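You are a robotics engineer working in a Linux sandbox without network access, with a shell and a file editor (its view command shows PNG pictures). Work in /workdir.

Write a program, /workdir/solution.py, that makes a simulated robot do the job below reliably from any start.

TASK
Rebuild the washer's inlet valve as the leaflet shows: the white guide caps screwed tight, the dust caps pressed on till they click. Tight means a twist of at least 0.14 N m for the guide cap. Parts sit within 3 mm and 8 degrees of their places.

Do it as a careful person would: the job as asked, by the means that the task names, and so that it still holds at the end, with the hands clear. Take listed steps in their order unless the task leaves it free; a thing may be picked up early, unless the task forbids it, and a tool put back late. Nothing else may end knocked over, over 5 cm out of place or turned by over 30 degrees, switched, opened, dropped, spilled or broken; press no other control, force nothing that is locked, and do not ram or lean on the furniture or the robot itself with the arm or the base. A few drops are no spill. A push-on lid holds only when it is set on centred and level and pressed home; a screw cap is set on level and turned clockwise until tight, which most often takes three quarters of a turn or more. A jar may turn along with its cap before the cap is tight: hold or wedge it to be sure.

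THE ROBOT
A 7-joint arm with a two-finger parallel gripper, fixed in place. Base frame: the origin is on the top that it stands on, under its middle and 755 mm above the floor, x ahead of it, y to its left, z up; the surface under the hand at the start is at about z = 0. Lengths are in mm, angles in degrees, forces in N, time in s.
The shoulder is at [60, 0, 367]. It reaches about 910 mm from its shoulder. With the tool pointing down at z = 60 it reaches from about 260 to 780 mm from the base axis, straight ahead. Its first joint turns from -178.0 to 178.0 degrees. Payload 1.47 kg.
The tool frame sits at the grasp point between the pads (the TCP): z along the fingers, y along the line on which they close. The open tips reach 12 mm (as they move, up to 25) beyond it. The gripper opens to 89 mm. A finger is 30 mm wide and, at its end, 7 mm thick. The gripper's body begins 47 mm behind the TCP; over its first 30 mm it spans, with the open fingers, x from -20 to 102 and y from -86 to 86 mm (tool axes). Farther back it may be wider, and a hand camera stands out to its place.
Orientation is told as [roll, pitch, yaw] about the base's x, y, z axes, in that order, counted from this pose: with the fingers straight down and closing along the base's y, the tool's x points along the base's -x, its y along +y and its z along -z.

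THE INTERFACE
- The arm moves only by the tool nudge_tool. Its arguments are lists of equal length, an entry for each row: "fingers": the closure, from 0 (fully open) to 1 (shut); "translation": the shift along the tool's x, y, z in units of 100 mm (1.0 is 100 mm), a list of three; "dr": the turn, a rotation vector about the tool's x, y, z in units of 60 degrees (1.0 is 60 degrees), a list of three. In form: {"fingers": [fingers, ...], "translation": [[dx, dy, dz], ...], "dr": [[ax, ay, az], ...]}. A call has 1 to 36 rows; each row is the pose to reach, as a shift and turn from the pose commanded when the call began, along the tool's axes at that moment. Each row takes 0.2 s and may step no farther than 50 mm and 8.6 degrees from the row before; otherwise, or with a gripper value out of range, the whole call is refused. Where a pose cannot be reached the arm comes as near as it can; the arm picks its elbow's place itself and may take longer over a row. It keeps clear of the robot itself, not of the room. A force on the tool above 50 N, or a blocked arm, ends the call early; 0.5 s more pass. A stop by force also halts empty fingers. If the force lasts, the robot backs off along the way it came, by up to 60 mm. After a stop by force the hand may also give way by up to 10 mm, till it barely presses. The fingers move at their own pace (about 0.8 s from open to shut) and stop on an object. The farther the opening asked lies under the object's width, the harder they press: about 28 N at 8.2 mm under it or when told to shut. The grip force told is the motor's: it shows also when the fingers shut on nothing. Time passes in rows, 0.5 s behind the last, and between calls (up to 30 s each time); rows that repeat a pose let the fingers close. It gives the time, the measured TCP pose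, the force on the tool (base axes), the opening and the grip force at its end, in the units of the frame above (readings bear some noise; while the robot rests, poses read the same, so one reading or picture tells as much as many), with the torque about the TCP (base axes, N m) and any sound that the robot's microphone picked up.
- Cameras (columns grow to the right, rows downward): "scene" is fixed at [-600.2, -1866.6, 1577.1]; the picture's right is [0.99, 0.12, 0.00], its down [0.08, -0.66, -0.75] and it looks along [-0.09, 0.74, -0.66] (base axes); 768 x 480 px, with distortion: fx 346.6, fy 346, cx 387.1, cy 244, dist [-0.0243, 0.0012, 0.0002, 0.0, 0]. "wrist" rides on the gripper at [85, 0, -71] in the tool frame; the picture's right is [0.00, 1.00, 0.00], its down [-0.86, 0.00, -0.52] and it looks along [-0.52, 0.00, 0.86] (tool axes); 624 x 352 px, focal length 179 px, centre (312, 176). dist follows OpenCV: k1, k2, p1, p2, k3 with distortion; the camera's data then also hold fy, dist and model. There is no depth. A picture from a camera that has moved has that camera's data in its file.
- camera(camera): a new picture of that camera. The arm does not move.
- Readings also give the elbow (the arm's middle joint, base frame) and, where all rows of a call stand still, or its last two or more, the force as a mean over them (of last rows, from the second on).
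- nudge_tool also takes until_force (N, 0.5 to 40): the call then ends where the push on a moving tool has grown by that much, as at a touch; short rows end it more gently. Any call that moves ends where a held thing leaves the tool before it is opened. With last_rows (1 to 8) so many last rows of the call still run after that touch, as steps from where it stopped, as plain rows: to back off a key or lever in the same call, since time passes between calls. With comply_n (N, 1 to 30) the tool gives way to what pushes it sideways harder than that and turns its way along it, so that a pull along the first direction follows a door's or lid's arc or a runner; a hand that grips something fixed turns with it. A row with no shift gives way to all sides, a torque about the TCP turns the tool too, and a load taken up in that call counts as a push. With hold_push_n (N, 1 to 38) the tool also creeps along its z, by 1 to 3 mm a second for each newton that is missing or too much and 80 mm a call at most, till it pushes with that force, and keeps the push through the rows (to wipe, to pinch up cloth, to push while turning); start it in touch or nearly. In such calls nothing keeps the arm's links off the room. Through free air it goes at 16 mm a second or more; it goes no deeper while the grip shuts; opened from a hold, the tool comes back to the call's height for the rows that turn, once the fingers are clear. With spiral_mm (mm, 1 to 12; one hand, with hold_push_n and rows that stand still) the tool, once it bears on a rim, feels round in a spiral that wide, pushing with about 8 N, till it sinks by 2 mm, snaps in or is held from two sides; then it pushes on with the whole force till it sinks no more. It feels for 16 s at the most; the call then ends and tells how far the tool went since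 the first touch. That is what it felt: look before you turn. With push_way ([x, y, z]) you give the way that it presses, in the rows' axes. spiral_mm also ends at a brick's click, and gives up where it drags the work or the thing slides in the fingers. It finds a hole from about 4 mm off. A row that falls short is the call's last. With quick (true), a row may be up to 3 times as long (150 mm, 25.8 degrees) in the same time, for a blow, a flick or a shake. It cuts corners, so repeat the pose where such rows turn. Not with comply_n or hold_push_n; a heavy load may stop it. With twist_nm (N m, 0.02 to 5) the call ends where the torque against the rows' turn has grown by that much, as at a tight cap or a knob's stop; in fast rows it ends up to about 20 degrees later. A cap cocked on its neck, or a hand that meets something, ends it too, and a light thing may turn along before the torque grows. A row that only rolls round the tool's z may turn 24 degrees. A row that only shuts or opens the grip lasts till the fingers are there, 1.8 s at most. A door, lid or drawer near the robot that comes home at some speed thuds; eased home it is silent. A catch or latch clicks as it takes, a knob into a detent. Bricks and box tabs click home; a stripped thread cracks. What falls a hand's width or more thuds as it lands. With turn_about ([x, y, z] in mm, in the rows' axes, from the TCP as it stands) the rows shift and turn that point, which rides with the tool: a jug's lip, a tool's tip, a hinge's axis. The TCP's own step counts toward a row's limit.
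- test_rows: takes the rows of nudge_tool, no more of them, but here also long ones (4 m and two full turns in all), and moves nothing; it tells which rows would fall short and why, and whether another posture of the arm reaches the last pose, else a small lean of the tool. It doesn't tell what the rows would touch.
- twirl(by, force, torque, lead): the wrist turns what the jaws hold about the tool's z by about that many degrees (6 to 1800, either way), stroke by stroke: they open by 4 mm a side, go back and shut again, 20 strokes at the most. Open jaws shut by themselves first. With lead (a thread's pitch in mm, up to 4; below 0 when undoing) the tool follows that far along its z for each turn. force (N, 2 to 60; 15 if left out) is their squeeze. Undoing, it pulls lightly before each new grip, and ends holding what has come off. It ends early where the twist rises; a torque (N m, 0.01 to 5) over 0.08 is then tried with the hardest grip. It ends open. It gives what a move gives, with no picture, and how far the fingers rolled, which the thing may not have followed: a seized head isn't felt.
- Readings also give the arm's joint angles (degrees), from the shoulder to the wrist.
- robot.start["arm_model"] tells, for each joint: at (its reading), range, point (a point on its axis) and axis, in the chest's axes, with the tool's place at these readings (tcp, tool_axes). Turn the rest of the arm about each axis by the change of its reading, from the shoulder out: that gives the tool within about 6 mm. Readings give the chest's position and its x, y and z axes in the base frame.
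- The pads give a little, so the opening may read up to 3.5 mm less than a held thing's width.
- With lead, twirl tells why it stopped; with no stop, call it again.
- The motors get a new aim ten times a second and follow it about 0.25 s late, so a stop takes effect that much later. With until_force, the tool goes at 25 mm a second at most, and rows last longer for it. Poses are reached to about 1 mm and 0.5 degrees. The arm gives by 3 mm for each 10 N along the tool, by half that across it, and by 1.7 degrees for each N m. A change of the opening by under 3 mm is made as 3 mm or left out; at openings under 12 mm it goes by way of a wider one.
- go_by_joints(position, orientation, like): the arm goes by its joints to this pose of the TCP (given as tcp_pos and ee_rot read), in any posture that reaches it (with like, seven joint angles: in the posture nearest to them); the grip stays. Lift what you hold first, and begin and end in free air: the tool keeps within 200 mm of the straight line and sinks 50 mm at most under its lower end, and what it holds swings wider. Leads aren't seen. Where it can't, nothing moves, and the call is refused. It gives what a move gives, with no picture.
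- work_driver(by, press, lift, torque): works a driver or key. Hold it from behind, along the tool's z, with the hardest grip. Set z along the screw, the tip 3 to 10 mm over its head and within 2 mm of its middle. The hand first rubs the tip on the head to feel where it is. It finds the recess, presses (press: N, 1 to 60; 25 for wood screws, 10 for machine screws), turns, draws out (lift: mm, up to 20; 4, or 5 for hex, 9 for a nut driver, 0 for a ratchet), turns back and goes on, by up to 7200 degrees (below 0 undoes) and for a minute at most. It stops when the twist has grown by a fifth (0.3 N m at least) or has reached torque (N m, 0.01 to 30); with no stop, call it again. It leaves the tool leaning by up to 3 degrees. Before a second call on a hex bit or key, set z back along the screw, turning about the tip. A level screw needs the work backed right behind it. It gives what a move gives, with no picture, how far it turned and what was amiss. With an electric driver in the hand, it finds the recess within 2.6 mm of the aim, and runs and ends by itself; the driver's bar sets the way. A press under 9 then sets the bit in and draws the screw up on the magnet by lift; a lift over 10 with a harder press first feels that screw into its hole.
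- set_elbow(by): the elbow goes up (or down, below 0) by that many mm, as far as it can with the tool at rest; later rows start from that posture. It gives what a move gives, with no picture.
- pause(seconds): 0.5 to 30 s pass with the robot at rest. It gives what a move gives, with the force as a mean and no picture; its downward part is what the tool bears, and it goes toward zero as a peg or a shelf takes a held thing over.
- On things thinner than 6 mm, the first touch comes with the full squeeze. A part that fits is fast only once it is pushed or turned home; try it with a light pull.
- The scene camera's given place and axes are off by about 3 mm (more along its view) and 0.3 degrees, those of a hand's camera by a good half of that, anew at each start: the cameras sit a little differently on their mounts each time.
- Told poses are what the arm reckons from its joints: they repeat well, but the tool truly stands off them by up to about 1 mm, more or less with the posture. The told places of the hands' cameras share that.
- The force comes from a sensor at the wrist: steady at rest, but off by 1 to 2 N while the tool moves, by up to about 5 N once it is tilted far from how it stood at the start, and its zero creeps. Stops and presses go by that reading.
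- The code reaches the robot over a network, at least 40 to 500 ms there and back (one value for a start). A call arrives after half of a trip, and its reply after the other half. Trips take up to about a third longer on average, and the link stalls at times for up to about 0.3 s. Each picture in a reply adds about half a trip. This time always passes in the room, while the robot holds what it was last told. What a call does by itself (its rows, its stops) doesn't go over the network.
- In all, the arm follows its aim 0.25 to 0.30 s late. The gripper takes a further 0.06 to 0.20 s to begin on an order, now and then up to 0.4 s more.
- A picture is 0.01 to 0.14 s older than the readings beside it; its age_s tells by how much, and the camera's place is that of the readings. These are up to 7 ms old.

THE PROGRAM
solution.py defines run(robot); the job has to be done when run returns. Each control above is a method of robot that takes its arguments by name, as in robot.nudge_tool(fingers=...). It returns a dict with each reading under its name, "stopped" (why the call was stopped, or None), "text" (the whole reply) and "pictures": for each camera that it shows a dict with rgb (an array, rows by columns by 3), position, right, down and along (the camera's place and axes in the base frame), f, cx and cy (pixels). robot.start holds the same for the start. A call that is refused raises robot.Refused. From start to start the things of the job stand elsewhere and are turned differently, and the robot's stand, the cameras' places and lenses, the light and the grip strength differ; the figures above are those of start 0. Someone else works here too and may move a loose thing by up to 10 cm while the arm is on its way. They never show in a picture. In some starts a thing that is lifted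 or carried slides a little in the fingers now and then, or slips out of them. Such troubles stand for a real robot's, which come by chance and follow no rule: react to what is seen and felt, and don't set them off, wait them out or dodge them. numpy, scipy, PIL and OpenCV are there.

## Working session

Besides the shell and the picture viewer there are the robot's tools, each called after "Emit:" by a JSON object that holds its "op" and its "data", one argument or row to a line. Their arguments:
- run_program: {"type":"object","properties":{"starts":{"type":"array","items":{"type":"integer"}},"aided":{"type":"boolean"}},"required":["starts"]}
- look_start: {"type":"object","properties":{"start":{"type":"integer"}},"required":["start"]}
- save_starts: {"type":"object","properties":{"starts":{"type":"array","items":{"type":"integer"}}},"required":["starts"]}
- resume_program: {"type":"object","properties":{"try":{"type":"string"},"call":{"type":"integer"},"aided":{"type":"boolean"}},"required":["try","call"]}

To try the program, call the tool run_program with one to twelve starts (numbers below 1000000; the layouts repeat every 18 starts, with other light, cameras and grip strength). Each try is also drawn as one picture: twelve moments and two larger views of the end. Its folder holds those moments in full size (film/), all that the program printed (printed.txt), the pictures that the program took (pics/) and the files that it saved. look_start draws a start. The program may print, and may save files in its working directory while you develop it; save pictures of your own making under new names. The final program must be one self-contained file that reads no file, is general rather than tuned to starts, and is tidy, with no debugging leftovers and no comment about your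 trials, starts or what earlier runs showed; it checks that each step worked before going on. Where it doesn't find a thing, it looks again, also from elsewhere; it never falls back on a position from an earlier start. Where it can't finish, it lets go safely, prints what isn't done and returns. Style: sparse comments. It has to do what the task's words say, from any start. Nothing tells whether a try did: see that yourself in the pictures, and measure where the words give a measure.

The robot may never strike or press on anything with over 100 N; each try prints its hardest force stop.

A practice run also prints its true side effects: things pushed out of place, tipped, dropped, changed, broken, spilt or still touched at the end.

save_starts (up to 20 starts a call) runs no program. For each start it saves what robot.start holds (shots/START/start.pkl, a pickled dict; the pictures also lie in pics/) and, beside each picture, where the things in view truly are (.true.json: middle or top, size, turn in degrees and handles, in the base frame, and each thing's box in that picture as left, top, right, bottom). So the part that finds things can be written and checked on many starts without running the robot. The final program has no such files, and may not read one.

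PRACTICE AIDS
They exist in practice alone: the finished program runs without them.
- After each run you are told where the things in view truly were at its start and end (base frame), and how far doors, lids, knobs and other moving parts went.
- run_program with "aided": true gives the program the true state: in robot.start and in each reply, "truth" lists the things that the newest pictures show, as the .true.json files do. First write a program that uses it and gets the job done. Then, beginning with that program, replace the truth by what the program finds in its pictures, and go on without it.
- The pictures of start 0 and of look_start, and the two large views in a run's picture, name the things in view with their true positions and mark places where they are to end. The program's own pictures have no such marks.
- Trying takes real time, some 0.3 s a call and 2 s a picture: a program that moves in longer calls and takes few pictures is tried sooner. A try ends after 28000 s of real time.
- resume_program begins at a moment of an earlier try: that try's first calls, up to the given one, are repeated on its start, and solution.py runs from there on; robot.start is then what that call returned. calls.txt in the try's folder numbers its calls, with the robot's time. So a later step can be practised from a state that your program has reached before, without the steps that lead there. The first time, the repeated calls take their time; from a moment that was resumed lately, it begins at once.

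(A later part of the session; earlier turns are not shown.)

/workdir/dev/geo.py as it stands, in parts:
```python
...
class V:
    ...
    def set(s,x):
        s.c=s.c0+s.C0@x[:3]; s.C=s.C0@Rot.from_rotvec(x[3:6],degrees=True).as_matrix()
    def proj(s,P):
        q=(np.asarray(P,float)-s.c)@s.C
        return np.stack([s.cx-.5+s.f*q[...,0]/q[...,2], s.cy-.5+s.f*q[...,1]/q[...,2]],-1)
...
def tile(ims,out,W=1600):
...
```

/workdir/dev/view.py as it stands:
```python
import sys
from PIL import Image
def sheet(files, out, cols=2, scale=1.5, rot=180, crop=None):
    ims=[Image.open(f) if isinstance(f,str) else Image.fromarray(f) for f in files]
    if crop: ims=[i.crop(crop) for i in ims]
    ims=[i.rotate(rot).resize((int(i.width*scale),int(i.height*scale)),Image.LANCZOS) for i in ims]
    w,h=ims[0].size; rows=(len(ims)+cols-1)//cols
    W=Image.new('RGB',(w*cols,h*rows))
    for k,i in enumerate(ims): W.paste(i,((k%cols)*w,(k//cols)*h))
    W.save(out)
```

```bash
cd /workdir; cat runs/007_start2/printed.txt | sed "s/the commanded pose now lies on the row's line, as far along as the tool got//; s/the force on the tool changed by as much as was asked/FORCE/" | cut -c1-170 | head -150
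```

```text
over t8 [299.6, -249.6, 250.2] e [-0.4  0.4  0.2] F [0.0, -0.2, 0.2] Tz -0.01 gap 88.8 0.1 J [-43, -18, -3, 148, -1, 50, -45]
calib t10 [246.1, -192.3, 129.8] e [ 0.1 -0.3 -0.2] F [0.0, -0.1, 0.0] Tz 0.0 gap 88.8 0.1 J [-30, -12, -19, 170, -11, 23, -39]
calib t13 [225.9, -192.2, 119.6] e [-0.1 -0.2 -0.4] F [0.0, -0.2, 0.1] Tz 0.01 gap 88.8 0.1 J [-45, -12, -5, 173, -3, 19, 43]
calib t16 [226.1, -192.0, 119.7] e [ 0.1  0.  -0.3] F [-0.1, -0.3, 0.2] Tz 0.0 gap 88.8 0.0 J [-59, -12, 12, 173, 7, 19, 126]
calib t22 [225.9, -192.3, 120.0] e [-0.1 -0.3  0. ] F [0.0, 0.0, 0.1] Tz 0.0 gap 88.8 0.0 J [-18, -14, -38, 172, -25, 21, -113]
survey t27 [279.3, 98.4, 169.8] e [-0.7  0.4 -0.2] F [0.0, -0.1, 0.2] Tz -0.01 gap 88.8 0.0 J [23, -30, 1, 174, 1, 36, 24]
survey t30 [280.6, -481.4, 169.8] e [ 0.6  0.6 -0.2] F [0.2, -0.3, 0.1] Tz 0.0 gap 88.8 0.1 J [-64, 23, -1, 114, 1, 43, -66]
===== valve diaphragm (-64, -20)
pre t38 [183.1, 159.8, 74.3] e [ 0.1 -0.2  0.1] F [-0.1, 0.2, 0.0] Tz 0.01 gap 36.3 0.0 J [50, -2, 7, 176, 34, 11, 23]
   truth [180.0, 160.0, 13.0] -90.0 0
shut t42 [182.9, 159.7, 39.1] e [-0.1 -0.3 -0.1] F [0.2, 0.1, 0.8] Tz 0.0 gap 12.5 1.5 J [43, 15, 20, 169, 68, 1, -5]
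lift t44 [182.8, 159.4, 61.2] e [-0.2 -0.6 -0. ] F [0.0, 0.0, 0.1] Tz 0.0 gap 11.9 1.7 J [52, 4, 8, 174, 47, 7, 13]
hover t48 [211.1, -127.4, 112.1] e [-0.2 -0.1 -0.1] F [0.1, -0.3, 0.1] Tz 0.0 gap 11.9 1.6 J [-27, -18, -15, 178, -22, 26, -22]
   truth [208.0, -127.0, 86.0] -90.0 0 in hand [-0.1  0.4  0.1] body (array([ 226., -192.]), -92.0)
LOST
   >> ['heard: thud']
over t54 [300.2, -250.4, 249.9] e [ 0.2 -0.4 -0.1] F [-0.1, 0.0, 0.0] Tz 0.0 gap 88.4 0.0 J [-45, -18, -2, 149, -1, 49, -46]
[([365.0, -263.0, 9.0], -112.0, 105), ([180.0, 95.0, 13.0], -90.0, 0), ([180.0, 30.0, 13.0], -90.0, 0)]
===== valve diaphragm (-64, -20)
pre t58 [367.7, -262.6, 74.1] e [ 0.1  0.4 -0.2] F [0.2, -0.3, 0.1] Tz 0.0 gap 35.6 0.0 J [-35, 22, -4, 138, -5, 25, -34]
   truth [365.0, -263.0, 9.0] -112.0 105
===== valve diaphragm (0, -20)
pre t63 [185.6, 94.7, 73.4] e [-0.2 -0.3 -0.3] F [0.2, -0.3, 0.2] Tz 0.0 gap 35.6 0.0 J [36, -5, 0, 179, 25, 19, 11]
   truth [180.0, 95.0, 13.0] -90.0 0
shut t68 [185.9, 95.0, 38.5] e [ 0.1  0.  -0.2] F [-0.1, -0.2, 2.5] Tz 0.0 gap 10.6 5.3 J [36, 12, 8, 173, 57, 9, -13]
lift t69 [185.9, 94.9, 60.6] e [ 0.1 -0.1 -0.1] F [0.2, 0.0, 0.2] Tz 0.0 gap 10.6 5.6 J [40, 1, -1, 178, 36, 15, 4]
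hover t74 [211.8, -191.1, 111.9] e [-0.1  0.2  0.2] F [0.3, -0.2, 0.3] Tz -0.01 gap 10.6 5.3 J [-54, -6, 8, 166, -18, 30, -30]
   truth [206.0, -191.0, 86.0] -90.0 0 in hand [ 0.   0.1 -0.2] body (array([ 226., -192.]), -92.0)
near t76 [211.8, -191.0, 93.7] e [-0.1  0.3 -0. ] F [0.1, -0.1, 0.7] Tz 0.0 gap 10.6 5.3 J [-55, 0, 8, 166, -23, 26, -26]
   >> ["stopped in row 23: FORCE; "]
down t81 [211.5, -191.5, 73.3] e [-0.4 -0.2  0. ] F [0.3, -0.2, 0.5] Tz 0.0 gap 10.6 4.6 J [-56, 6, 6, 164, -31, 22, -20]
   bottom at 39.6
after t86 [212.3, -190.7, 103.5] e [0.4 0.6 0.2] F [0.1, -0.3, 0.1] Tz -0.01 gap 60.1 0.0 J [-55, -3, 8, 166, -20, 28, -28]
   truth [206.0, -191.0, 48.0] -90.0 0 [40.0, 56.0] aim [ 206.  -191.3] body (array([ 226., -192.]), -92.0)
===== valve diaphragm (64, -20)
pre t93 [186.5, 29.6, 73.0] e [-0.4 -0.4 -0.5] F [0.0, -0.4, 0.3] Tz -0.02 gap 36.0 0.0 J [73, -35, -95, 177, -68, 43, 50]
   truth [180.0, 30.0, 13.0] -90.0 0
shut t97 [186.9, 29.7, 38.6] e [ 0.  -0.3  0.1] F [0.0, -0.3, 2.2] Tz 0.0 gap 11.9 1.9 J [96, -35, -120, 172, -82, 37, 61]
lift t98 [186.5, 29.9, 60.3] e [-0.4 -0.1 -0.2] F [0.4, -0.2, 0.4] Tz -0.02 gap 11.9 2.0 J [84, -30, -105, 175, -70, 36, 52]
hover t106 [210.5, -255.8, 111.2] e [-0.1 -0.5 -0.3] F [-0.2, 0.0, 0.4] Tz 0.01 gap 11.9 1.9 J [-70, 3, 16, 155, -25, 34, -32]
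   truth [204.0, -256.0, 86.0] -90.0 0 in hand [ 0.4 -0.2  0.3] body (array([ 226., -192.]), -92.0)
LOST
   >> ['heard: thud']
over t110 [300.3, -250.3, 249.8] e [ 0.3 -0.3 -0.2] F [0.0, -0.2, 0.1] Tz 0.01 gap 88.8 0.1 J [-45, -18, -1, 149, 0, 49, -46]
[([364.0, -262.0, 9.0], -111.0, 105), ([206.0, -191.0, 48.0], -90.0, 0), ([369.0, -286.0, 9.0], 15.0, 105)]
===== valve diaphragm (64, -20)
pre t115 [366.6, -261.9, 73.9] e [-0.   0.1 -0.4] F [0.1, -0.3, 0.0] Tz -0.01 gap 36.0 0.2 J [-34, 22, -5, 138, -4, 25, -35]
   truth [364.0, -262.0, 9.0] -111.0 105
===== steel plunger (-64, -20)
pre t120 [242.8, 159.7, 82.0] e [ 0.2 -0.3  0.4] F [0.0, -0.3, 0.3] Tz -0.01 gap 31.4 0.1 J [31, 1, 11, 170, 15, 15, 27]
   truth [240.0, 160.0, 20.0] -90.0 0
shut t124 [243.1, 159.6, 46.7] e [ 0.5 -0.4  0.1] F [-0.2, -0.4, -0.1] Tz 0.0 gap 9.2 28.1 J [30, 13, 12, 168, 17, 5, 24]
lift t126 [242.6, 160.4, 68.2] e [ 0.   0.4 -0.4] F [0.3, -0.3, -0.1] Tz -0.01 gap 9.2 28.0 J [31, 5, 11, 169, 16, 11, 26]
hover t130 [210.2, -126.9, 119.9] e [-0.6  0.4  0.3] F [0.0, -0.1, -0.1] Tz 0.0 gap 8.9 28.1 J [-29, -22, -13, 179, -19, 28, -24]
   truth [208.0, -127.0, 93.0] -90.0 1 in hand [ 0.4 -0.1 -0.3] body (array([ 226., -192.]), -92.0)
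near t132 [210.6, -127.2, 101.4] e [-0.2  0.1 -0.2] F [0.1, -0.2, -0.1] Tz 0.0 gap 8.9 28.4 J [-30, -14, -13, 179, -21, 21, -23]
down t136 [210.6, -127.1, 81.8] e [-0.2  0.2  0.2] F [0.1, -0.3, 0.2] Tz 0.0 gap 8.9 27.6 J [-32, -6, -12, 178, -25, 13, -20]
   bottom at 40.2
after t141 [210.7, -127.0, 111.7] e [-0.1  0.3  0.1] F [-0.1, 0.0, -0.1] Tz 0.0 gap 59.7 0.0 J [-30, -19, -13, 179, -20, 25, -24]
   truth [208.0, -127.0, 55.0] -90.0 0 [40.0, 70.0] aim [ 208.2 -127.3] body (array([ 226., -192.]), -92.0)
===== steel plunger (0, -20)
pre t145 [242.3, 95.1, 82.1] e [-0.5  0.1  0.5] F [0.2, -0.1, 0.0] Tz 0.0 gap 30.4 0.0 J [25, -4, 4, 176, 14, 14, 15]
   truth [240.0, 95.0, 20.0] -90.0 0
shut t150 [242.5, 95.0, 46.6] e [-0.3  0.  -0. ] F [0.2, 0.2, 0.0] Tz 0.02 gap 8.9 28.4 J [22, 10, 12, 173, 31, 3, 3]
lift t151 [242.9, 95.2, 69.2] e [0.1 0.2 0.6] F [0.2, -0.3, 0.0] Tz -0.01 gap 8.9 27.6 J [28, 1, 2, 175, 19, 10, 12]
hover t156 [208.8, -191.3, 119.5] e [-0.   0.  -0.1] F [0.3, -0.2, 0.2] Tz 0.01 gap 8.9 27.8 J [-47, -12, -4, 171, -14, 26, -38]
   truth [206.0, -191.0, 93.0] -90.0 0 in hand [0.  0.3 0.1] body (array([ 226., -192.]), -92.0)
near t158 [208.9, -191.3, 101.3] e [ 0.1  0.  -0.3] F [-0.1, -0.2, 0.1] Tz 0.0 gap 8.9 28.3 J [-48, -6, -4, 170, -16, 20, -36]
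   >> ["stopped in row 16: FORCE; "]
down t162 [209.2, -191.0, 88.5] e [0.4 0.3 0. ] F [0.1, -0.4, 0.7] Tz 0.0 gap 8.9 28.0 J [-49, -2, -4, 170, -19, 16, -34]
   bottom at 46.9
after t166 [208.8, -191.1, 118.2] e [-0.   0.2 -0.3] F [0.2, -0.4, 0.2] Tz 0.0 gap 60.1 0.1 J [-47, -11, -4, 171, -14, 25, -38]
   truth [206.0, -191.0, 62.0] -90.0 0 [47.0, 77.0] aim [ 206.  -191.3] body (array([ 226., -192.]), -92.0)
===== steel plunger (64, -20)
pre t171 [243.9, 29.9, 81.4] e [-0.2 -0.1 -0. ] F [0.3, -0.2, 0.2] Tz 0.0 gap 30.7 0.1 J [9, -6, 0, 177, 4, 18, 5]
   truth [240.0, 30.0, 20.0] -90.0 0
shut t175 [243.9, 30.0, 46.8] e [-0.2  0.   0.4] F [0.2, 0.0, 0.0] Tz 0.01 gap 9.2 28.2 J [9, 8, 4, 175, 14, 6, -2]
lift t177 [243.5, 29.0, 68.0] e [-0.6 -1.  -0.4] F [0.3, -0.2, 0.2] Tz 0.0 gap 9.2 28.0 J [11, 0, -2, 176, 6, 14, 3]
hover t182 [207.8, -255.4, 119.6] e [-0.  -0.1  0.2] F [0.3, -0.2, -0.2] Tz 0.0 gap 8.9 27.4 J [-66, -2, 8, 160, -16, 28, -42]
   truth [204.0, -255.0, 93.0] -90.0 1 in hand [ 0.3  0.4 -0.2] body (array([ 226., -192.]), -92.0)
near t183 [208.0, -254.9, 101.3] e [ 0.2  0.4 -0.1] F [0.2, -0.1, 0.2] Tz 0.0 gap 8.9 28.3 J [-66, 3, 8, 160, -21, 24, -39]
down t188 [207.9, -255.7, 81.5] e [ 0.1 -0.4  0.1] F [0.0, 0.1, -0.1] Tz 0.01 gap 8.9 28.0 J [-65, 8, 6, 159, -26, 20, -34]
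   bottom at 40.1
after t192 [208.1, -255.3, 111.7] e [ 0.3 -0.   0.3] F [0.3, -0.1, 0.3] Tz 0.0 gap 60.4 0.1 J [-66, 0, 8, 160, -18, 26, -41]
   truth [204.0, -256.0, 55.0] -90.0 0 [40.0, 70.0] aim [ 203.8 -255.3] body (array([ 226., -192.]), -92.0)
===== guide cap (-64, -20)
pre t198 [300.0, 165.2, 99.0] e [ 0.   0.2 -0. ] F [0.0, -0.3, 0.3] Tz 0.01 gap 60.4 0.2 J [25, 1, 10, 165, 0, 14, 35]
   truth [300.0, 165.0, 35.0] -90.0 0
shut t202 [300.0, 164.5, 39.7] e [ 0.  -0.5 -0.3] F [0.0, -0.2, 0.2] Tz 0.0 gap 38.0 27.5 J [32, 18, 0, 162, -11, 0, 43]
lift t204 [299.9, 164.3, 61.7] e [-0.1 -0.7 -0.3] F [0.2, -0.1, 0.0] Tz 0.0 gap 38.0 27.8 J [28, 12, 4, 164, -10, 5, 41]
hover t209 [208.3, -127.4, 131.8] e [ 0.1 -0.1 -0.2] F [0.3, -0.5, -0.1] Tz 0.01 gap 38.0 27.9 J [2, -54, -70, 178, -69, 54, 1]
   truth [209.0, -127.0, 127.0] -90.0 0 in hand [0.7 0.4 0.2] body (array([ 226., -192.]), -92.0)
near t210 [208.5, -127.3, 114.1] e [0.3 0.  0.1] F [0.0, -0.1, -0.1] Tz 0.01 gap 38.0 27.9 J [6, -47, -76, 178, -74, 48, 4]
   >> ["stopped in row 5: FORCE; "]
down t220 [207.8, -127.5, 75.4] e [-0.4 -0.2  0. ] F [-0.4, -0.4, -1.1] Tz 0.01 gap 38.0 27.3 J [24, -38, -98, 174, -90, 37, 15]
   bottom at 40.4
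  turn 150 t225 [207.8, -127.5, 74.4] e [-0.4 -0.2 -0.2] F [1.6, 0.0, -5.0] Tz 0.02 gap 38.0 27.5 J [26, -36, -98, 174, -90, 36, 165]
  turn 191 t227 [207.0, -126.5, 74.3] e [-1.2  0.8 -0. ] F [-0.3, 4.1, 3.9] Tz 0.01 gap 38.0 27.3 J [-12, -2, -44, 180, -39, 2, 174]
  turn 341 t241 [207.9, -125.9, 73.3] e [-0.3  1.4 -0.2] F [0.3, 1.8, -3.0] Tz 0.05 gap 38.0 22.6 J [-7, -2, -48, 180, -40, 2, 55]
  turn 461 t246 [208.2, -126.8, 71.8] e [-0.   0.5 -1. ] F [0.2, 2.3, -0.7] Tz 0.03 gap 38.0 22.4 J [-24, -1, -29, 181, -32, 1, 170]
  turn 611 t259 [207.3, -126.5, 71.3] e [-0.9  0.8 -0.7] F [0.8, 0.8, -3.3] Tz 0.03 gap 38.0 22.4 J [-23, -1, -31, 180, -34, 0, 51]
  turn 731 t264 [208.6, -126.9, 70.6] e [ 0.4  0.4 -0.7] F [0.3, 0.9, -3.9] Tz -0.01 gap 38.0 28.0 J [-34, -1, -15, 181, -20, 0, 162]
  turn 881 t277 [208.6, -124.7, 70.3] e [ 0.4  2.6 -0.2] F [3.1, 7.2, 8.0] Tz 0.04 gap 38.0 28.1 J [-36, 1, -21, 179, -48, 0, 62]
  turn 1001 t282 [208.9, -127.2, 69.0] e [ 0.7  0.1 -0.8] F [0.2, 0.1, -5.4] Tz 0.05 gap 38.0 27.9 J [-27, 1, -28, 180, -41, -1, 176]
   >> ['stopped in row 7: the torque grew by the amount asked; the commanded pose is now the measured one']
  turn 1061 t293 [208.6, -126.9, 68.9] e [ 0.4  0.4 -0.6] F [-1.9, 1.9, 4.1] Tz -0.08 gap 38.0 27.2 J [-43, 2, -15, 178, -51, 0, -25]
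      1063 0.12 [-1.5, 0.8, 1.1] -163.1
      1065 0.13 [-0.2, -0.3, 0.4] -164.8
      1067 0.13 [-1.9, 2.4, 2.4] -167.0
      1069 0.13 [-0.2, 0.7, -3.1] -168.9
      1071 0.16 [-0.6, 0.1, -1.4] -170.9
      1073 0.17 [-1.4, 2.5, 0.1] -172.9
      1075 0.21 [1.8, 2.4, 0.1] -174.9
      1077 0.24 [2.2, 2.0, 0.1] -176.8
      1079 0.19 [1.2, 3.1, 0.9] -178.6
      1081 0.25 [1.6, 3.2, 1.7] 179.2
      1083 0.22 [-1.8, 2.5, 2.7] 177.3
      1085 0.34 [1.3, 1.5, 3.3] 175.3
after t316 [208.7, -125.9, 164.5] e [ 0.5  1.4 -0.5] F [0.1, 0.0, 0.0] Tz 0.0 gap 60.1 0.1 J [-8, -55, -49, 179, -49, 56, -9]
   truth [210.0, -126.0, 64.0] -91.0 0 [34.0, 94.0] aim [ 208.2 -127.3] body (array([ 227., -191.]), -93.0)
===== guide cap (0, -20)
pre t320 [299.5, 95.4, 99.3] e [-0.5  0.4  0.3] F [0.2, 0.0, 0.2] Tz 0.0 gap 60.1 0.0 J [3, -4, 21, 171, 7, 13, 17]
   truth [300.0, 95.0, 35.0] -90.0 0
shut t325 [299.7, 95.2, 39.9] e [-0.3  0.2 -0.1] F [-0.1, 0.0, 0.4] Tz 0.0 gap 38.0 22.5 J [21, 16, -7, 167, -29, -4, 43]
lift t327 [299.7, 94.5, 62.1] e [-0.3 -0.5  0.1] F [0.1, 0.0, 0.0] Tz 0.0 gap 38.0 22.9 J [5, 9, 8, 169, -30, 3, 43]
hover t331 [206.9, -190.1, 131.4] e [-0.1 -0.1 -0.6] F [0.1, 0.0, -0.1] Tz 0.01 gap 38.0 22.3 J [-38, -19, -20, 175, -16, 24, -42]
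   truth [208.0, -190.0, 127.0] -90.0 0 in hand [1.1 0.1 0.6] body (array([ 227., -191.]), -93.0)
near t333 [207.0, -189.9, 114.3] e [-0.   0.1  0.3] F [0.1, -0.1, -0.3] Tz 0.0 gap 38.0 22.9 J [-37, -13, -20, 175, -15, 18, -43]
   >> ["stopped in row 36: FORCE; "]
down t341 [206.6, -190.2, 80.2] e [-0.4 -0.2  0. ] F [0.1, -0.2, -0.2] Tz 0.0 gap 38.0 22.5 J [-30, 0, -23, 174, 0, 6, -52]
   bottom at 45.2
  turn 150 t344 [206.4, -190.3, 78.9] e [-0.6 -0.3 -0.5] F [0.2, -0.1, 0.0] Tz 0.0 gap 38.0 22.4 J [-28, 0, -24, 174, 1, 6, 97]
  turn 202 t346 [206.5, -190.4, 78.4] e [-0.5 -0.4 -0.7] F [0.0, 0.1, -0.2] Tz 0.0 gap 38.0 23.3 J [-26, 1, -26, 174, 2, 5, 149]
  turn 352 t357 [206.3, -191.0, 77.5] e [-0.7 -1.  -0.7] F [-6.6, 1.6, 14.9] Tz -0.04 gap 38.0 23.5 J [-25, 1, -26, 174, 4, 5, 28]
  turn 472 t360 [204.8, -187.8, 76.7] e [-2.2  2.2 -0.9] F [-5.0, 3.5, 1.0] Tz 0.03 gap 38.0 22.4 J [-16, 1, -34, 174, 9, 5, 144]
  turn 622 t374 [205.7, -189.3, 76.2] e [-1.3  0.7 -0.5] F [-4.3, 0.9, -1.7] Tz -0.03 gap 38.0 21.6 J [-19, 2, -31, 174, 9, 5, 24]
  turn 742 t377 [206.5, -189.6, 75.8] e [-0.5  0.4 -0.3] F [1.1, 0.0, -8.7] Tz -0.01 gap 38.0 27.7 J [-7, 2, -40, 174, 17, 5, 139]
  turn 892 t390 [206.1, -189.5, 74.4] e [-0.9  0.5 -0.8] F [-8.1, 7.2, 15.9] Tz 0.02 gap 38.0 22.9 J [-21, 3, -26, 174, 15, 4, 20]
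  turn 1012 t394 [206.6, -189.5, 73.8] e [-0.4  0.5 -0.8] F [-1.7, 1.0, -7.5] Tz 0.04 gap 38.0 22.9 J [-3, 4, -39, 172, 32, 5, 128]
  turn 1162 t408 [205.2, -188.5, 72.9] e [-1.8  1.5 -0.8] F [-3.3, -1.2, -2.3] Tz 0.04 gap 38.0 22.0 J [-22, 3, -25, 173, 18, 4, 18]
   >> ['stopped in row 12: the torque grew by the amount asked; the commanded pose is now the measured one']
  turn 1269 t411 [206.3, -189.4, 72.5] e [-0.7  0.6 -0.7] F [-1.1, 0.0, -1.9] Tz -0.14 gap 38.0 27.8 J [-1, 5, -40, 172, 39, 6, 110]
      1271 0.11 [-4.8, 2.1, 8.9] -9.9
      1273 0.07 [0.6, -0.7, -3.4] -11.7
      1275 0.14 [-3.8, 1.6, 9.5] -13.8
      1277 0.19 [-1.2, 0.4, 0.1] -15.7
      1279 0.21 [-1.7, -0.8, 0.3] -17.8
      1281 0.2 [-2.4, 2.1, 8.1] -19.5
      1283 0.24 [-0.5, -1.8, -0.1] -21.6
      1285 0.15 [-1.3, 1.7, 4.4] -23.6
```

View /workdir/runs/007_start2/film.png

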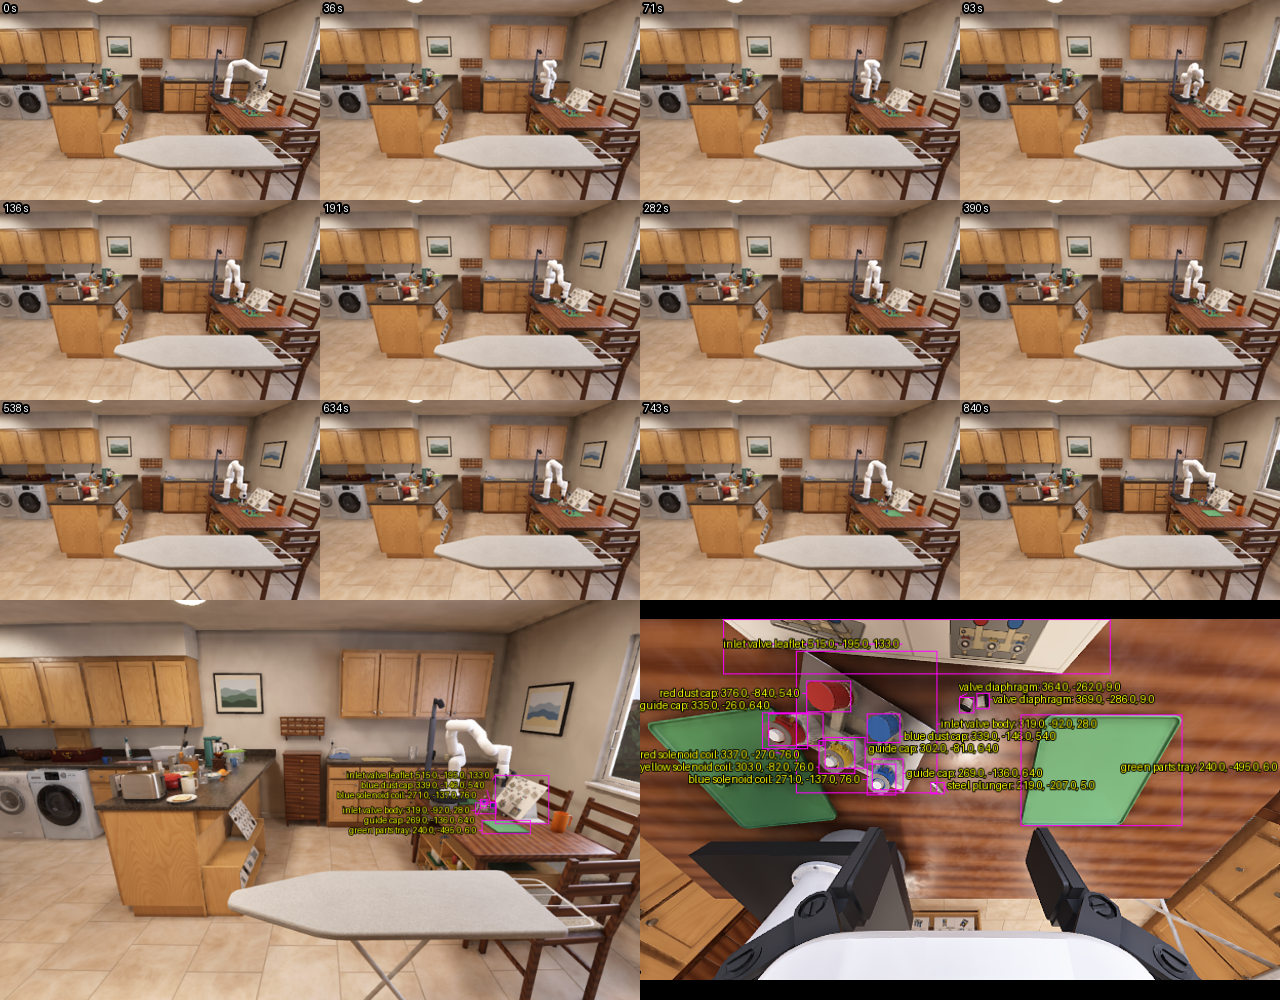

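```bash
cd /workdir; cat runs/007_start2/printed.txt | sed "s/the commanded pose now lies on the row's line, as far along as the tool got//; s/the force on the tool changed by as much as was asked/FORCE/" | cut -c1-160 | tail -n +151 | grep -v -E "^(pre|lift|near)" | head -150
```

```text
      1287 0.24 [0.5, -2.2, -3.5] -25.7
      1289 0.36 [0.5, -1.3, 0.0] -27.1
      1291 0.31 [0.0, -1.5, 0.2] -29.6
      1293 0.24 [-0.9, -0.5, 2.9] -31.7
      1295 0.23 [-0.1, -0.9, 0.2] -33.7
      1297 0.14 [-0.2, -0.5, 0.6] -35.8
      1299 0.34 [-0.9, -0.9, -0.3] -37.6
      1301 0.58 [-1.2, -1.6, 0.0] -39.2
after t440 [206.2, -189.4, 165.0] e [-0.8  0.6  0. ] F [0.2, -0.2, 0.1] Tz 0.0 gap 60.1 0.1 J [97, 34, -140, 172, 34, 40, -76]
   truth [206.0, -188.0, 64.0] 66.0 0 [34.0, 94.0] aim [ 207. -190.] body (array([ 226., -190.]), -95.0)
===== guide cap (64, -20)
   truth [308.0, 64.0, 35.0] -84.0 0
   MOVED
===== guide cap (64, -20)
   truth [308.0, 64.0, 35.0] -84.0 0
shut t454 [308.4, 64.0, 40.4] e [0.4 0.  0.4] F [0.2, 0.0, 0.8] Tz 0.02 gap 37.6 27.2 J [13, 16, -7, 167, -29, -4, 36]
hover t460 [269.8, -136.9, 131.9] e [-0.1 -0.3 -0.1] F [-0.3, -0.1, 0.1] Tz 0.01 gap 37.6 27.0 J [-20, -17, -17, 173, -12, 24, -25]
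   truth [270.0, -137.0, 126.0] -84.0 0 in hand [ 0.2 -0.1 -0.9] body (array([320., -92.]), -121.0)
   >> ["stopped in row 4: FORCE; "]
down t471 [269.3, -136.6, 75.8] e [-0.6 -0.   0. ] F [-2.8, -0.3, 2.6] Tz 0.03 gap 37.6 26.7 J [-14, 3, -16, 172, 10, 5, -40]
   bottom at 40.8
  turn 150 t477 [268.6, -136.6, 75.0] e [-1.3 -0.   0. ] F [-2.2, -2.1, -9.4] Tz 0.02 gap 37.6 27.2 J [14, 5, -39, 171, 28, 6, 98]
  turn 183 t479 [268.6, -136.5, 74.5] e [-1.3  0.1 -0.3] F [-6.3, 0.2, 4.2] Tz -0.02 gap 37.6 27.7 J [21, 6, -43, 170, 36, 7, 125]
  turn 333 t493 [269.0, -136.8, 74.4] e [-0.9 -0.2  0.5] F [-3.5, -1.2, 0.3] Tz 0.04 gap 37.6 22.6 J [-6, 4, -22, 172, 16, 5, 19]
  turn 453 t496 [268.5, -136.4, 73.4] e [-1.4  0.2  0.1] F [-7.7, -0.2, 10.3] Tz 0.03 gap 37.6 27.5 J [18, 6, -40, 170, 38, 7, 124]
  turn 603 t510 [268.9, -136.3, 72.6] e [-1.   0.3  0.2] F [-2.0, -0.7, 0.0] Tz 0.03 gap 37.6 22.4 J [-8, 4, -19, 172, 17, 5, 18]
  turn 723 t514 [269.4, -136.5, 71.9] e [-0.5  0.1  0.1] F [-2.8, -1.9, -3.1] Tz 0.03 gap 37.3 27.3 J [17, 7, -38, 170, 41, 6, 122]
  turn 873 t527 [268.8, -136.2, 71.5] e [-1.1  0.4  0.6] F [-6.9, 0.5, 12.5] Tz 0.01 gap 37.3 26.9 J [-11, 5, -17, 171, 19, 4, 17]
  turn 993 t530 [269.0, -136.1, 70.9] e [-0.9  0.5  0.6] F [-5.1, -0.9, 4.0] Tz 0.03 gap 37.3 26.6 J [16, 8, -36, 169, 43, 6, 120]
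   >> ['stopped in row 9: the torque grew by the amount asked; the commanded pose is now the measured one']
  turn 1066 t541 [268.6, -136.2, 70.5] e [-1.3  0.4  0.6] F [-0.6, -0.1, 0.7] Tz -0.01 gap 37.0 27.4 J [-30, 5, -3, 172, 1, 4, -48]
      1068 0.09 [0.0, 0.1, 0.0] -167.8
      1070 0.11 [-0.6, -0.7, 0.2] -169.8
      1072 0.1 [-0.1, -0.4, 0.7] -171.8
      1074 0.09 [0.2, -0.5, 0.0] -173.7
      1076 0.2 [-0.4, -0.5, -0.1] -175.7
      1078 0.21 [-0.7, -1.0, 0.9] -177.5
      1080 0.22 [-1.0, -0.8, 1.4] -179.5
      1082 0.23 [-0.2, -0.8, 0.0] 178.2
      1084 0.23 [0.0, -0.7, 0.1] 176.6
      1086 0.23 [-0.2, -0.7, -0.2] 174.3
      1088 0.26 [-0.3, -0.8, -0.1] 172.2
      1090 0.54 [0.3, -1.0, -0.1] 171.0
      1092 0.75 [0.8, -1.9, 0.1] 169.4
      1094 0.69 [0.3, -1.4, 0.0] 167.1
      1096 0.58 [-1.0, -1.0, 2.1] 164.9
      1098 0.55 [-0.6, -1.2, 0.4] 163.0
      1100 0.55 [0.5, -1.5, 0.0] 160.8
      1102 0.47 [-1.8, -1.2, 2.2] 158.8
      1104 0.45 [1.6, -0.5, 0.1] 156.8
      1106 0.38 [0.1, -0.8, 0.8] 154.7
      1108 0.35 [0.6, -0.8, 0.2] 152.8
      1110 0.34 [0.3, -1.1, 0.3] 150.8
      1112 0.26 [-0.9, -0.2, 2.6] 148.4
      1114 0.21 [-1.1, -0.3, 3.2] 146.3
      1116 0.13 [-1.1, 0.2, 3.1] 144.2
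after t575 [268.4, -135.8, 165.5] e [-1.5  0.8  0.5] F [-0.1, -0.1, 0.0] Tz 0.01 gap 60.4 0.0 J [-14, -28, -25, 172, -20, 36, -19]
   truth [269.0, -136.0, 64.0] -84.0 0 [34.0, 94.0] aim [ 269.9 -136.6] body (array([319., -92.]), -121.0)
===== red solenoid coil (-64, -20)
   truth [297.0, -495.0, 19.0] -90.0 0
shut t586 [295.4, -495.7, 40.0] e [ 0.  -0.7  0.4] F [-0.2, -0.1, 0.2] Tz 0.01 gap 30.7 27.5 J [-65, 43, 0, 108, 0, 29, -64]
hover t592 [335.0, -26.8, 151.2] e [0.2 0.  0.6] F [-0.2, -0.5, -0.6] Tz 0.01 gap 30.7 27.3 J [-21, -17, 18, 168, 11, 28, 18]
   truth [336.0, -27.0, 130.0] -121.0 0 in hand [-0.4  0.6 -0.6] body (array([319., -92.]), -121.0)
   >> ["stopped in row 36: FORCE; "]
down t602 [335.2, -26.8, 97.5] e [0.4 0.  0. ] F [-0.4, -0.4, 0.4] Tz 0.02 gap 30.7 27.8 J [-25, -1, 20, 168, 1, 13, 25]
   bottom at 62.9
after t607 [334.7, -26.6, 134.5] e [-0.1  0.2 -0.5] F [-0.4, -0.1, -0.2] Tz 0.02 gap 60.1 0.0 J [-22, -12, 19, 168, 10, 24, 19]
   truth [336.0, -27.0, 76.0] -121.0 0 [62.0, 90.0] aim [334.8 -26.8] body (array([319., -92.]), -121.0)
===== yellow solenoid coil (0, -20)
   truth [297.0, -560.0, 19.0] -90.0 0
shut t618 [295.8, -560.0, 39.7] e [0.4 0.  0.1] F [0.0, -0.4, 0.3] Tz 0.01 gap 30.7 22.8 J [-68, 51, 2, 91, -2, 38, -66]
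hover t624 [302.1, -81.7, 150.8] e [ 0.2 -0.   0.2] F [-0.2, -0.4, -0.3] Tz 0.02 gap 30.7 21.9 J [-32, -21, 17, 171, 12, 30, 4]
   truth [303.0, -82.0, 130.0] -121.0 0 in hand [-0.5  0.5 -0.2] body (array([319., -92.]), -121.0)
   >> ["stopped in row 36: FORCE; "]
down t634 [302.6, -82.0, 97.7] e [ 0.7 -0.3  0. ] F [-0.2, -0.3, 0.9] Tz 0.02 gap 30.7 22.1 J [-36, -4, 19, 172, 7, 12, 8]
   bottom at 63.1
after t639 [302.2, -81.7, 135.2] e [ 0.3 -0.   0.2] F [-0.2, -0.1, 0.1] Tz 0.02 gap 60.1 0.1 J [-32, -17, 17, 172, 12, 24, 4]
   truth [303.0, -82.0, 76.0] -121.0 0 [62.0, 90.0] aim [301.9 -81.7] body (array([319., -92.]), -121.0)
===== blue solenoid coil (64, -20)
   truth [297.0, -430.0, 19.0] -90.0 0
shut t648 [295.2, -430.1, 39.4] e [-0.2 -0.1 -0.2] F [-0.3, -0.1, 0.2] Tz 0.02 gap 30.7 22.5 J [-63, 36, 1, 122, -2, 22, -60]
hover t654 [269.2, -136.5, 150.6] e [0.3 0.1 0. ] F [-0.2, -0.5, -0.6] Tz 0.01 gap 30.7 22.5 J [-45, -23, 16, 173, 12, 30, -10]
   truth [270.0, -137.0, 130.0] -120.0 0 in hand [-0.6  0.3 -0. ] body (array([319., -92.]), -121.0)
   >> ["stopped in row 2: FORCE; "]
down t664 [269.2, -136.6, 96.9] e [ 0.3 -0.   0. ] F [-0.2, -0.4, 0.5] Tz 0.02 gap 30.7 22.2 J [-49, -5, 18, 173, 7, 12, -7]
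   bottom at 62.3
after t669 [269.1, -136.6, 134.6] e [ 0.2 -0.  -0.4] F [-0.3, -0.3, -0.1] Tz 0.0 gap 60.1 0.2 J [-45, -18, 16, 173, 11, 24, -9]
   truth [270.0, -137.0, 76.0] -120.0 0 [62.0, 90.0] aim [ 268.9 -136.6] body (array([319., -92.]), -121.0)
===== inlet screen (-36, 45)
   truth [235.0, -460.0, 16.0] -90.0 0
shut t679 [234.7, -459.8, 44.0] e [-0.3  0.2  0.5] F [-0.4, -0.3, 0.0] Tz 0.02 gap 2.6 24.8 J [-67, 35, -2, 122, 3, 23, 19]
hover t686 [376.0, -84.0, 116.5] e [-0.1  0.3  0. ] F [-0.4, -0.5, 0.2] Tz 0.01 gap 2.6 24.9 J [-20, 2, 5, 158, -1, 20, 106]
   truth [376.0, -84.0, 88.0] -121.0 0 in hand [ 0.  0. -1.] body (array([319., -92.]), -121.0)
   >> ["stopped in row 17: FORCE; "]
down t692 [376.2, -84.3, 84.6] e [0.1 0.  0. ] F [-0.5, -0.4, 0.3] Tz 0.0 gap 2.6 25.2 J [-19, 9, 4, 158, -3, 13, 108]
   bottom at 46.1
after t697 [375.9, -84.4, 134.6] e [-0.2 -0.1 -0.4] F [-0.7, -0.4, 0.0] Tz 0.01 gap 60.4 0.0 J [-20, -2, 5, 158, 0, 24, 106]
   truth [377.0, -84.0, 57.0] -121.0 0 [46.0, 68.0] aim [376.1 -84.3] body (array([319., -92.]), -121.0)
===== inlet screen (36, 45)
   truth [235.0, -530.0, 16.0] -90.0 0
shut t707 [235.2, -529.3, 43.7] e [0.2 0.7 0.2] F [-0.5, -0.4, 0.3] Tz 0.01 gap 3.3 24.4 J [-71, 43, -1, 106, 2, 31, 17]
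hover t714 [339.2, -146.2, 116.1] e [ 0.2 -0.2 -0.4] F [-0.6, -0.4, 0.0] Tz 0.01 gap 2.6 25.4 J [-39, 0, 12, 161, 0, 19, 93]
   truth [339.0, -146.0, 89.0] -121.0 0 in hand [-0.2  0.2 -0.6] body (array([319., -92.]), -121.0)
   >> ["stopped in row 16: FORCE; "]
down t720 [338.9, -145.9, 84.7] e [-0.1  0.1  0. ] F [-0.3, 0.2, 0.6] Tz 0.0 gap 2.6 25.2 J [-38, 8, 9, 160, -6, 12, 98]
   bottom at 46.2
after t725 [339.4, -146.1, 135.3] e [ 0.4 -0.1  0.3] F [-0.5, -0.4, 0.2] Tz 0.01 gap 60.1 0.0 J [-38, -5, 11, 161, 2, 24, 92]
   truth [339.0, -146.0, 57.0] -121.0 0 [46.0, 68.0] aim [ 339. -146.] body (array([319., -92.]), -121.0)
===== red dust cap (-36, 45)
   truth [178.0, -530.0, 25.0] -90.0 0
shut t736 [178.1, -530.7, 48.3] e [ 0.1 -0.7 -0.2] F [-0.6, -0.4, 0.2] Tz 0.01 gap 31.7 27.6 J [-79, 41, 2, 109, -2, 30, -76]
hover t742 [375.6, -84.9, 121.6] e [-0.5 -0.6  0.1] F [-0.9, -0.3, 0.1] Tz 0.01 gap 31.7 27.4 J [-15, 0, 0, 158, 0, 21, -15]
   truth [376.0, -85.0, 98.0] -90.0 0 in hand [ 0.4 -0.1 -0.1] body (array([319., -92.]), -121.0)
   >> ["stopped in row 26: FORCE; "]
down t749 [376.0, -84.5, 79.1] e [-0.1 -0.2  0. ] F [-0.4, -0.3, 0.4] Tz 0.02 gap 31.7 27.3 J [-15, 11, 0, 158, 0, 11, -15]
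   bottom at 35.6
set t753 [376.0, -84.5, 125.0] e [-0.1 -0.2  0. ] F [-0.7, -0.2, 0.1] Tz 0.0 gap 41.6 0.0 J [-15, 0, 0, 158, 0, 22, -15]
   truth {'name': 'red dust cap', 'centre': [376.0, -84.0, 55.0], 'size': [32.0, 32.0, 39.0], 'yaw': -90.0, 'tilt': 0, 'foot_top_z': [35.0, 74.0]}
   >> ["stopped in row 15: FORCE; "]
      73.9 [-1.1, -0.4, 2.9]
      73.8 [-0.8, -0.1, 5.2]
      73.7 [-1.2, 0.3, 7.4]
      73.6 [-2.2, 0.7, 10.3]
      73.4 [-3.3, 0.8, 13.1]
   >> ['heard: snap']
      72.5 [-4.3, 2.2, 14.1]
      72.5 [-4.2, 2.1, 14.5]
      72.5 [-4.5, 1.2, 16.5]
      72.4 [-5.6, 1.5, 19.1]
      72.4 [-6.5, 1.8, 22.3]
      72.3 [-7.6, 2.0, 24.8]
      72.3 [-8.5, 2.1, 27.8]
      72.3 [-9.6, 2.5, 30.7]
      72.2 [-10.7, 2.8, 33.3]
      72.2 [-11.7, 3.1, 36.3]
after t782 [376.4, -84.6, 154.8] e [ 0.3 -0.3 -0.2] F [-0.6, -0.3, 0.1] Tz 0.0 gap 60.4 0.1 J [-15, -7, 0, 158, 0, 29, -15]
   truth [376.0, -84.0, 54.0] -90.0 0 [34.0, 73.0] aim [376.1 -84.3] body (array([319., -92.]), -121.0)
===== blue dust cap (36, 45)
   truth [178.0, -460.0, 25.0] -90.0 0
shut t792 [177.8, -460.4, 48.7] e [-0.2 -0.4  0.2] F [-0.7, -0.1, 0.4] Tz 0.01 gap 31.7 27.1 J [-76, 32, 0, 126, 0, 21, -75]
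hover t799 [338.8, -146.4, 121.1] e [-0.2 -0.4 -0.4] F [-0.7, -0.4, 0.4] Tz 0.01 gap 31.7 27.0 J [-26, -1, -2, 161, 0, 20, -28]
   truth [339.0, -146.0, 97.0] -90.0 0 in hand [ 0.2  0.4 -0.6] body (array([319., -92.]), -121.0)
   >> ["stopped in row 18: FORCE; "]
down t804 [339.1, -146.5, 88.4] e [ 0.1 -0.5  0. ] F [-1.1, 0.2, 1.0] Tz 0.01 gap 31.7 26.8 J [-26, 7, -2, 160, 1, 13, -28]
   bottom at 44.9
set t807 [339.0, -146.3, 125.1] e [-0.  -0.3  0.1] F [-0.5, -0.3, 0.2] Tz -0.01 gap 41.6 0.0 J [-25, -2, -2, 161, 0, 21, -28]
   truth {'name': 'blue dust cap', 'centre': [339.0, -146.0, 55.0], 'size': [32.0, 32.0, 39.0], 'yaw': -90.0, 'tilt': 0, 'foot_top_z': [35.0, 74.0]}
   >> ["stopped in row 14: FORCE; "]
      73.9 [-1.1, -0.2, 2.8]
      73.8 [-2.0, 0.0, 5.7]
```

```bash
cd /workdir/dev; cat > t6.py <<'E'
from geo import *
from view import sheet
S=pickle.load(open('runs/007_start2/shots.pkl','rb'))
print([(i,t,r.get('part','')[:7]) for i,(t,r) in enumerate(S)])
E
python t6.py
```

```text
[(0, 'over', ''), (1, 'calib', ''), (2, 'calib', ''), (3, 'calib', ''), (4, 'calib', ''), (5, 'survey', ''), (6, 'survey', ''), (7, 'pre', 'valve d'), (8, 'lift', 'valve d'), (9, 'hover', 'valve d'), (10, 'over', 'valve d'), (11, 'pre', 'valve d'), (12, 'pre', 'valve d'), (13, 'lift', 'valve d'), (14, 'hover', 'valve d'), (15, 'near', 'valve d'), (16, 'after', 'valve d'), (17, 'pre', 'valve d'), (18, 'lift', 'valve d'), (19, 'hover', 'valve d'), (20, 'over', 'valve d'), (21, 'pre', 'valve d'), (22, 'pre', 'steel p'), (23, 'lift', 'steel p'), (24, 'hover', 'steel p'), (25, 'near', 'steel p'), (26, 'after', 'steel p'), (27, 'pre', 'steel p'), (28, 'lift', 'steel p'), (29, 'hover', 'steel p'), (30, 'near', 'steel p'), (31, 'after', 'steel p'), (32, 'pre', 'steel p'), (33, 'lift', 'steel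 p'), (34, 'hover', 'steel p'), (35, 'near', 'steel p'), (36, 'after', 'steel p'), (37, 'pre', 'guide c'), (38, 'lift', 'guide c'), (39, 'hover', 'guide c'), (40, 'near', 'guide c'), (41, 'after', 'guide c'), (42, 'pre', 'guide c'), (43, 'lift', 'guide c'), (44, 'hover', 'guide c'), (45, 'near', 'guide c'), (46, 'after', 'guide c'), (47, 'pre', 'guide c'), (48, 'pre', 'guide c'), (49, 'lift', 'guide c'), (50, 'hover', 'guide c'), (51, 'near', 'guide c'), (52, 'after', 'guide c'), (53, 'pre', 'red sol'), (54, 'lift', 'red sol'), (55, 'hover', 'red sol'), (56, 'near', 'red sol'), (57, 'after', 'red sol'), (58, 'pre', 'yellow '), (59, 'lift', 'yellow '), (60, 'hover', 'yellow '), (61, 'near', 'yellow '), (62, 'after', 'yellow '), (63, 'pre', 'blue so'), (64, 'lift', 'blue so'), (65, 'hover', 'blue so'), (66, 'near', 'blue so'), (67, 'after', 'blue so'), (68, 'pre', 'inlet s'), (69, 'lift', 'inlet s'), (70, 'hover', 'inlet s'), (71, 'near', 'inlet s'), (72, 'after', 'inlet s'), (73, 'pre', 'inlet s'), (74, 'lift', 'inlet s'), (75, 'hover', 'inlet s'), (76, 'near', 'inlet s'), (77, 'after', 'inlet s'), (78, 'pre', 'red dus'), (79, 'lift', 'red dus'), (80, 'hover', 'red dus'), (81, 'near', 'red dus'), (82, 'set', 'red dus'), (83, 'after', 'red dus'), (84, 'pre', 'blue du'), (85, 'lift', 'blue du'), (86, 'hover', 'blue du'), (87, 'near', 'blue du'), (88, 'set', 'blue du'), (89, 'after', 'blue du'), (90, 'over', 'blue du')]
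```

```bash
cd /workdir/dev; cat > t6.py <<'E'
from geo import *
from view import sheet
S=pickle.load(open('runs/007_start2/shots.pkl','rb'))
sheet([S[k][1]['pictures']['wrist']['rgb'] for k in (12,14,16,27,29,31,42,44,46,58,60,62,73,75,77,84,86,89)],'v/a.png',cols=6,scale=1.45,crop=(222,50,402,260))
E
python t6.py
```

```text
(no output)
```

View /workdir/v/a.png

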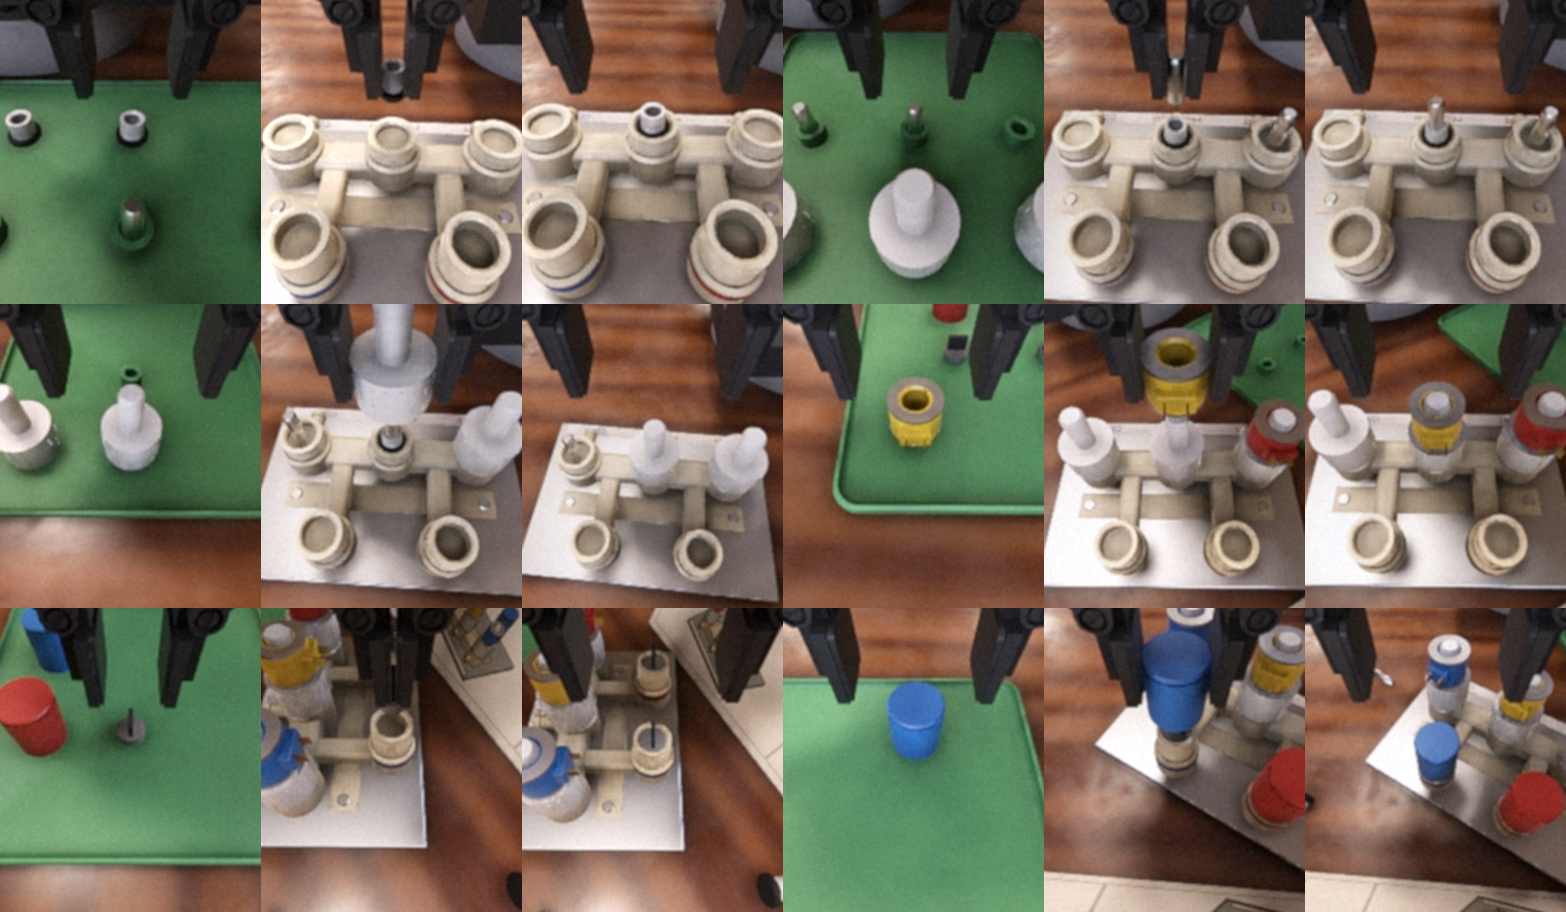

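```bash
cd /workdir/dev; cat > t6.py <<'E'
from geo import *
he=np.load('v/he0.npy')
ims=[]
def crop(v,P,half,n=300):
    # virtual camera looking straight at P
    d=np.array(P,float)-v.c; L=np.linalg.norm(d); d/=L
    r=np.cross(d,[0,0,1]); r/=np.linalg.norm(r); dn=np.cross(d,r)
    a,b=np.meshgrid(np.linspace(-half,half,n),np.linspace(-half,half,n))
    uv=v.proj(np.array(P)+a[...,None]*r+b[...,None]*dn).astype(np.float32)
    return cv2.remap(v.rgb,uv[...,0],uv[...,1],cv2.INTER_LANCZOS4),L
for P,half in (((295.4,-610,19),28),((235,-510,16),20),((178,-510,25),30)):
    c=[]
    for run in ('004','005','006'):
        S=pickle.load(open(f'runs/{run}_start0/shots.pkl','rb'))
        for i,(t,r) in enumerate(S):
            if run=='006' and i>(79 if P[0]>290 else 93 if P[0]>200 else 117): continue
            v=V(r['pictures']['wrist']); v.set(he); q=(np.array(P)-v.c)@v.C
            if q[2]<10: continue
            uv=v.proj(P)
            if 20<uv[0]<600 and 20<uv[1]<200: c.append((q[2],run,i,v))
    c.sort(key=lambda x:x[0]); print([(round(x[0]),x[1],x[2]) for x in c[:10]])
    ims+=[crop(x[3],P,half)[0] for x in c[:5]]
tile(ims,'v/a.png',W=1530)
E
python t6.py
```

```text
[(96, '005', 8), (112, '005', 11), (127, '005', 12), (144, '006', 74), (144, '006', 79), (151, '006', 77), (151, '006', 72), (188, '004', 19), (188, '004', 17), (188, '004', 18)]
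[(84, '005', 11), (97, '005', 9), (104, '005', 13), (134, '005', 7), (138, '005', 10), (143, '006', 69), (143, '006', 45), (143, '006', 46), (150, '005', 8), (151, '006', 90)]
[(89, '005', 9), (100, '005', 10), (126, '005', 13), (127, '005', 7), (140, '006', 95), (142, '005', 8), (146, '006', 111), (147, '006', 93), (153, '006', 109), (153, '006', 117)]
```

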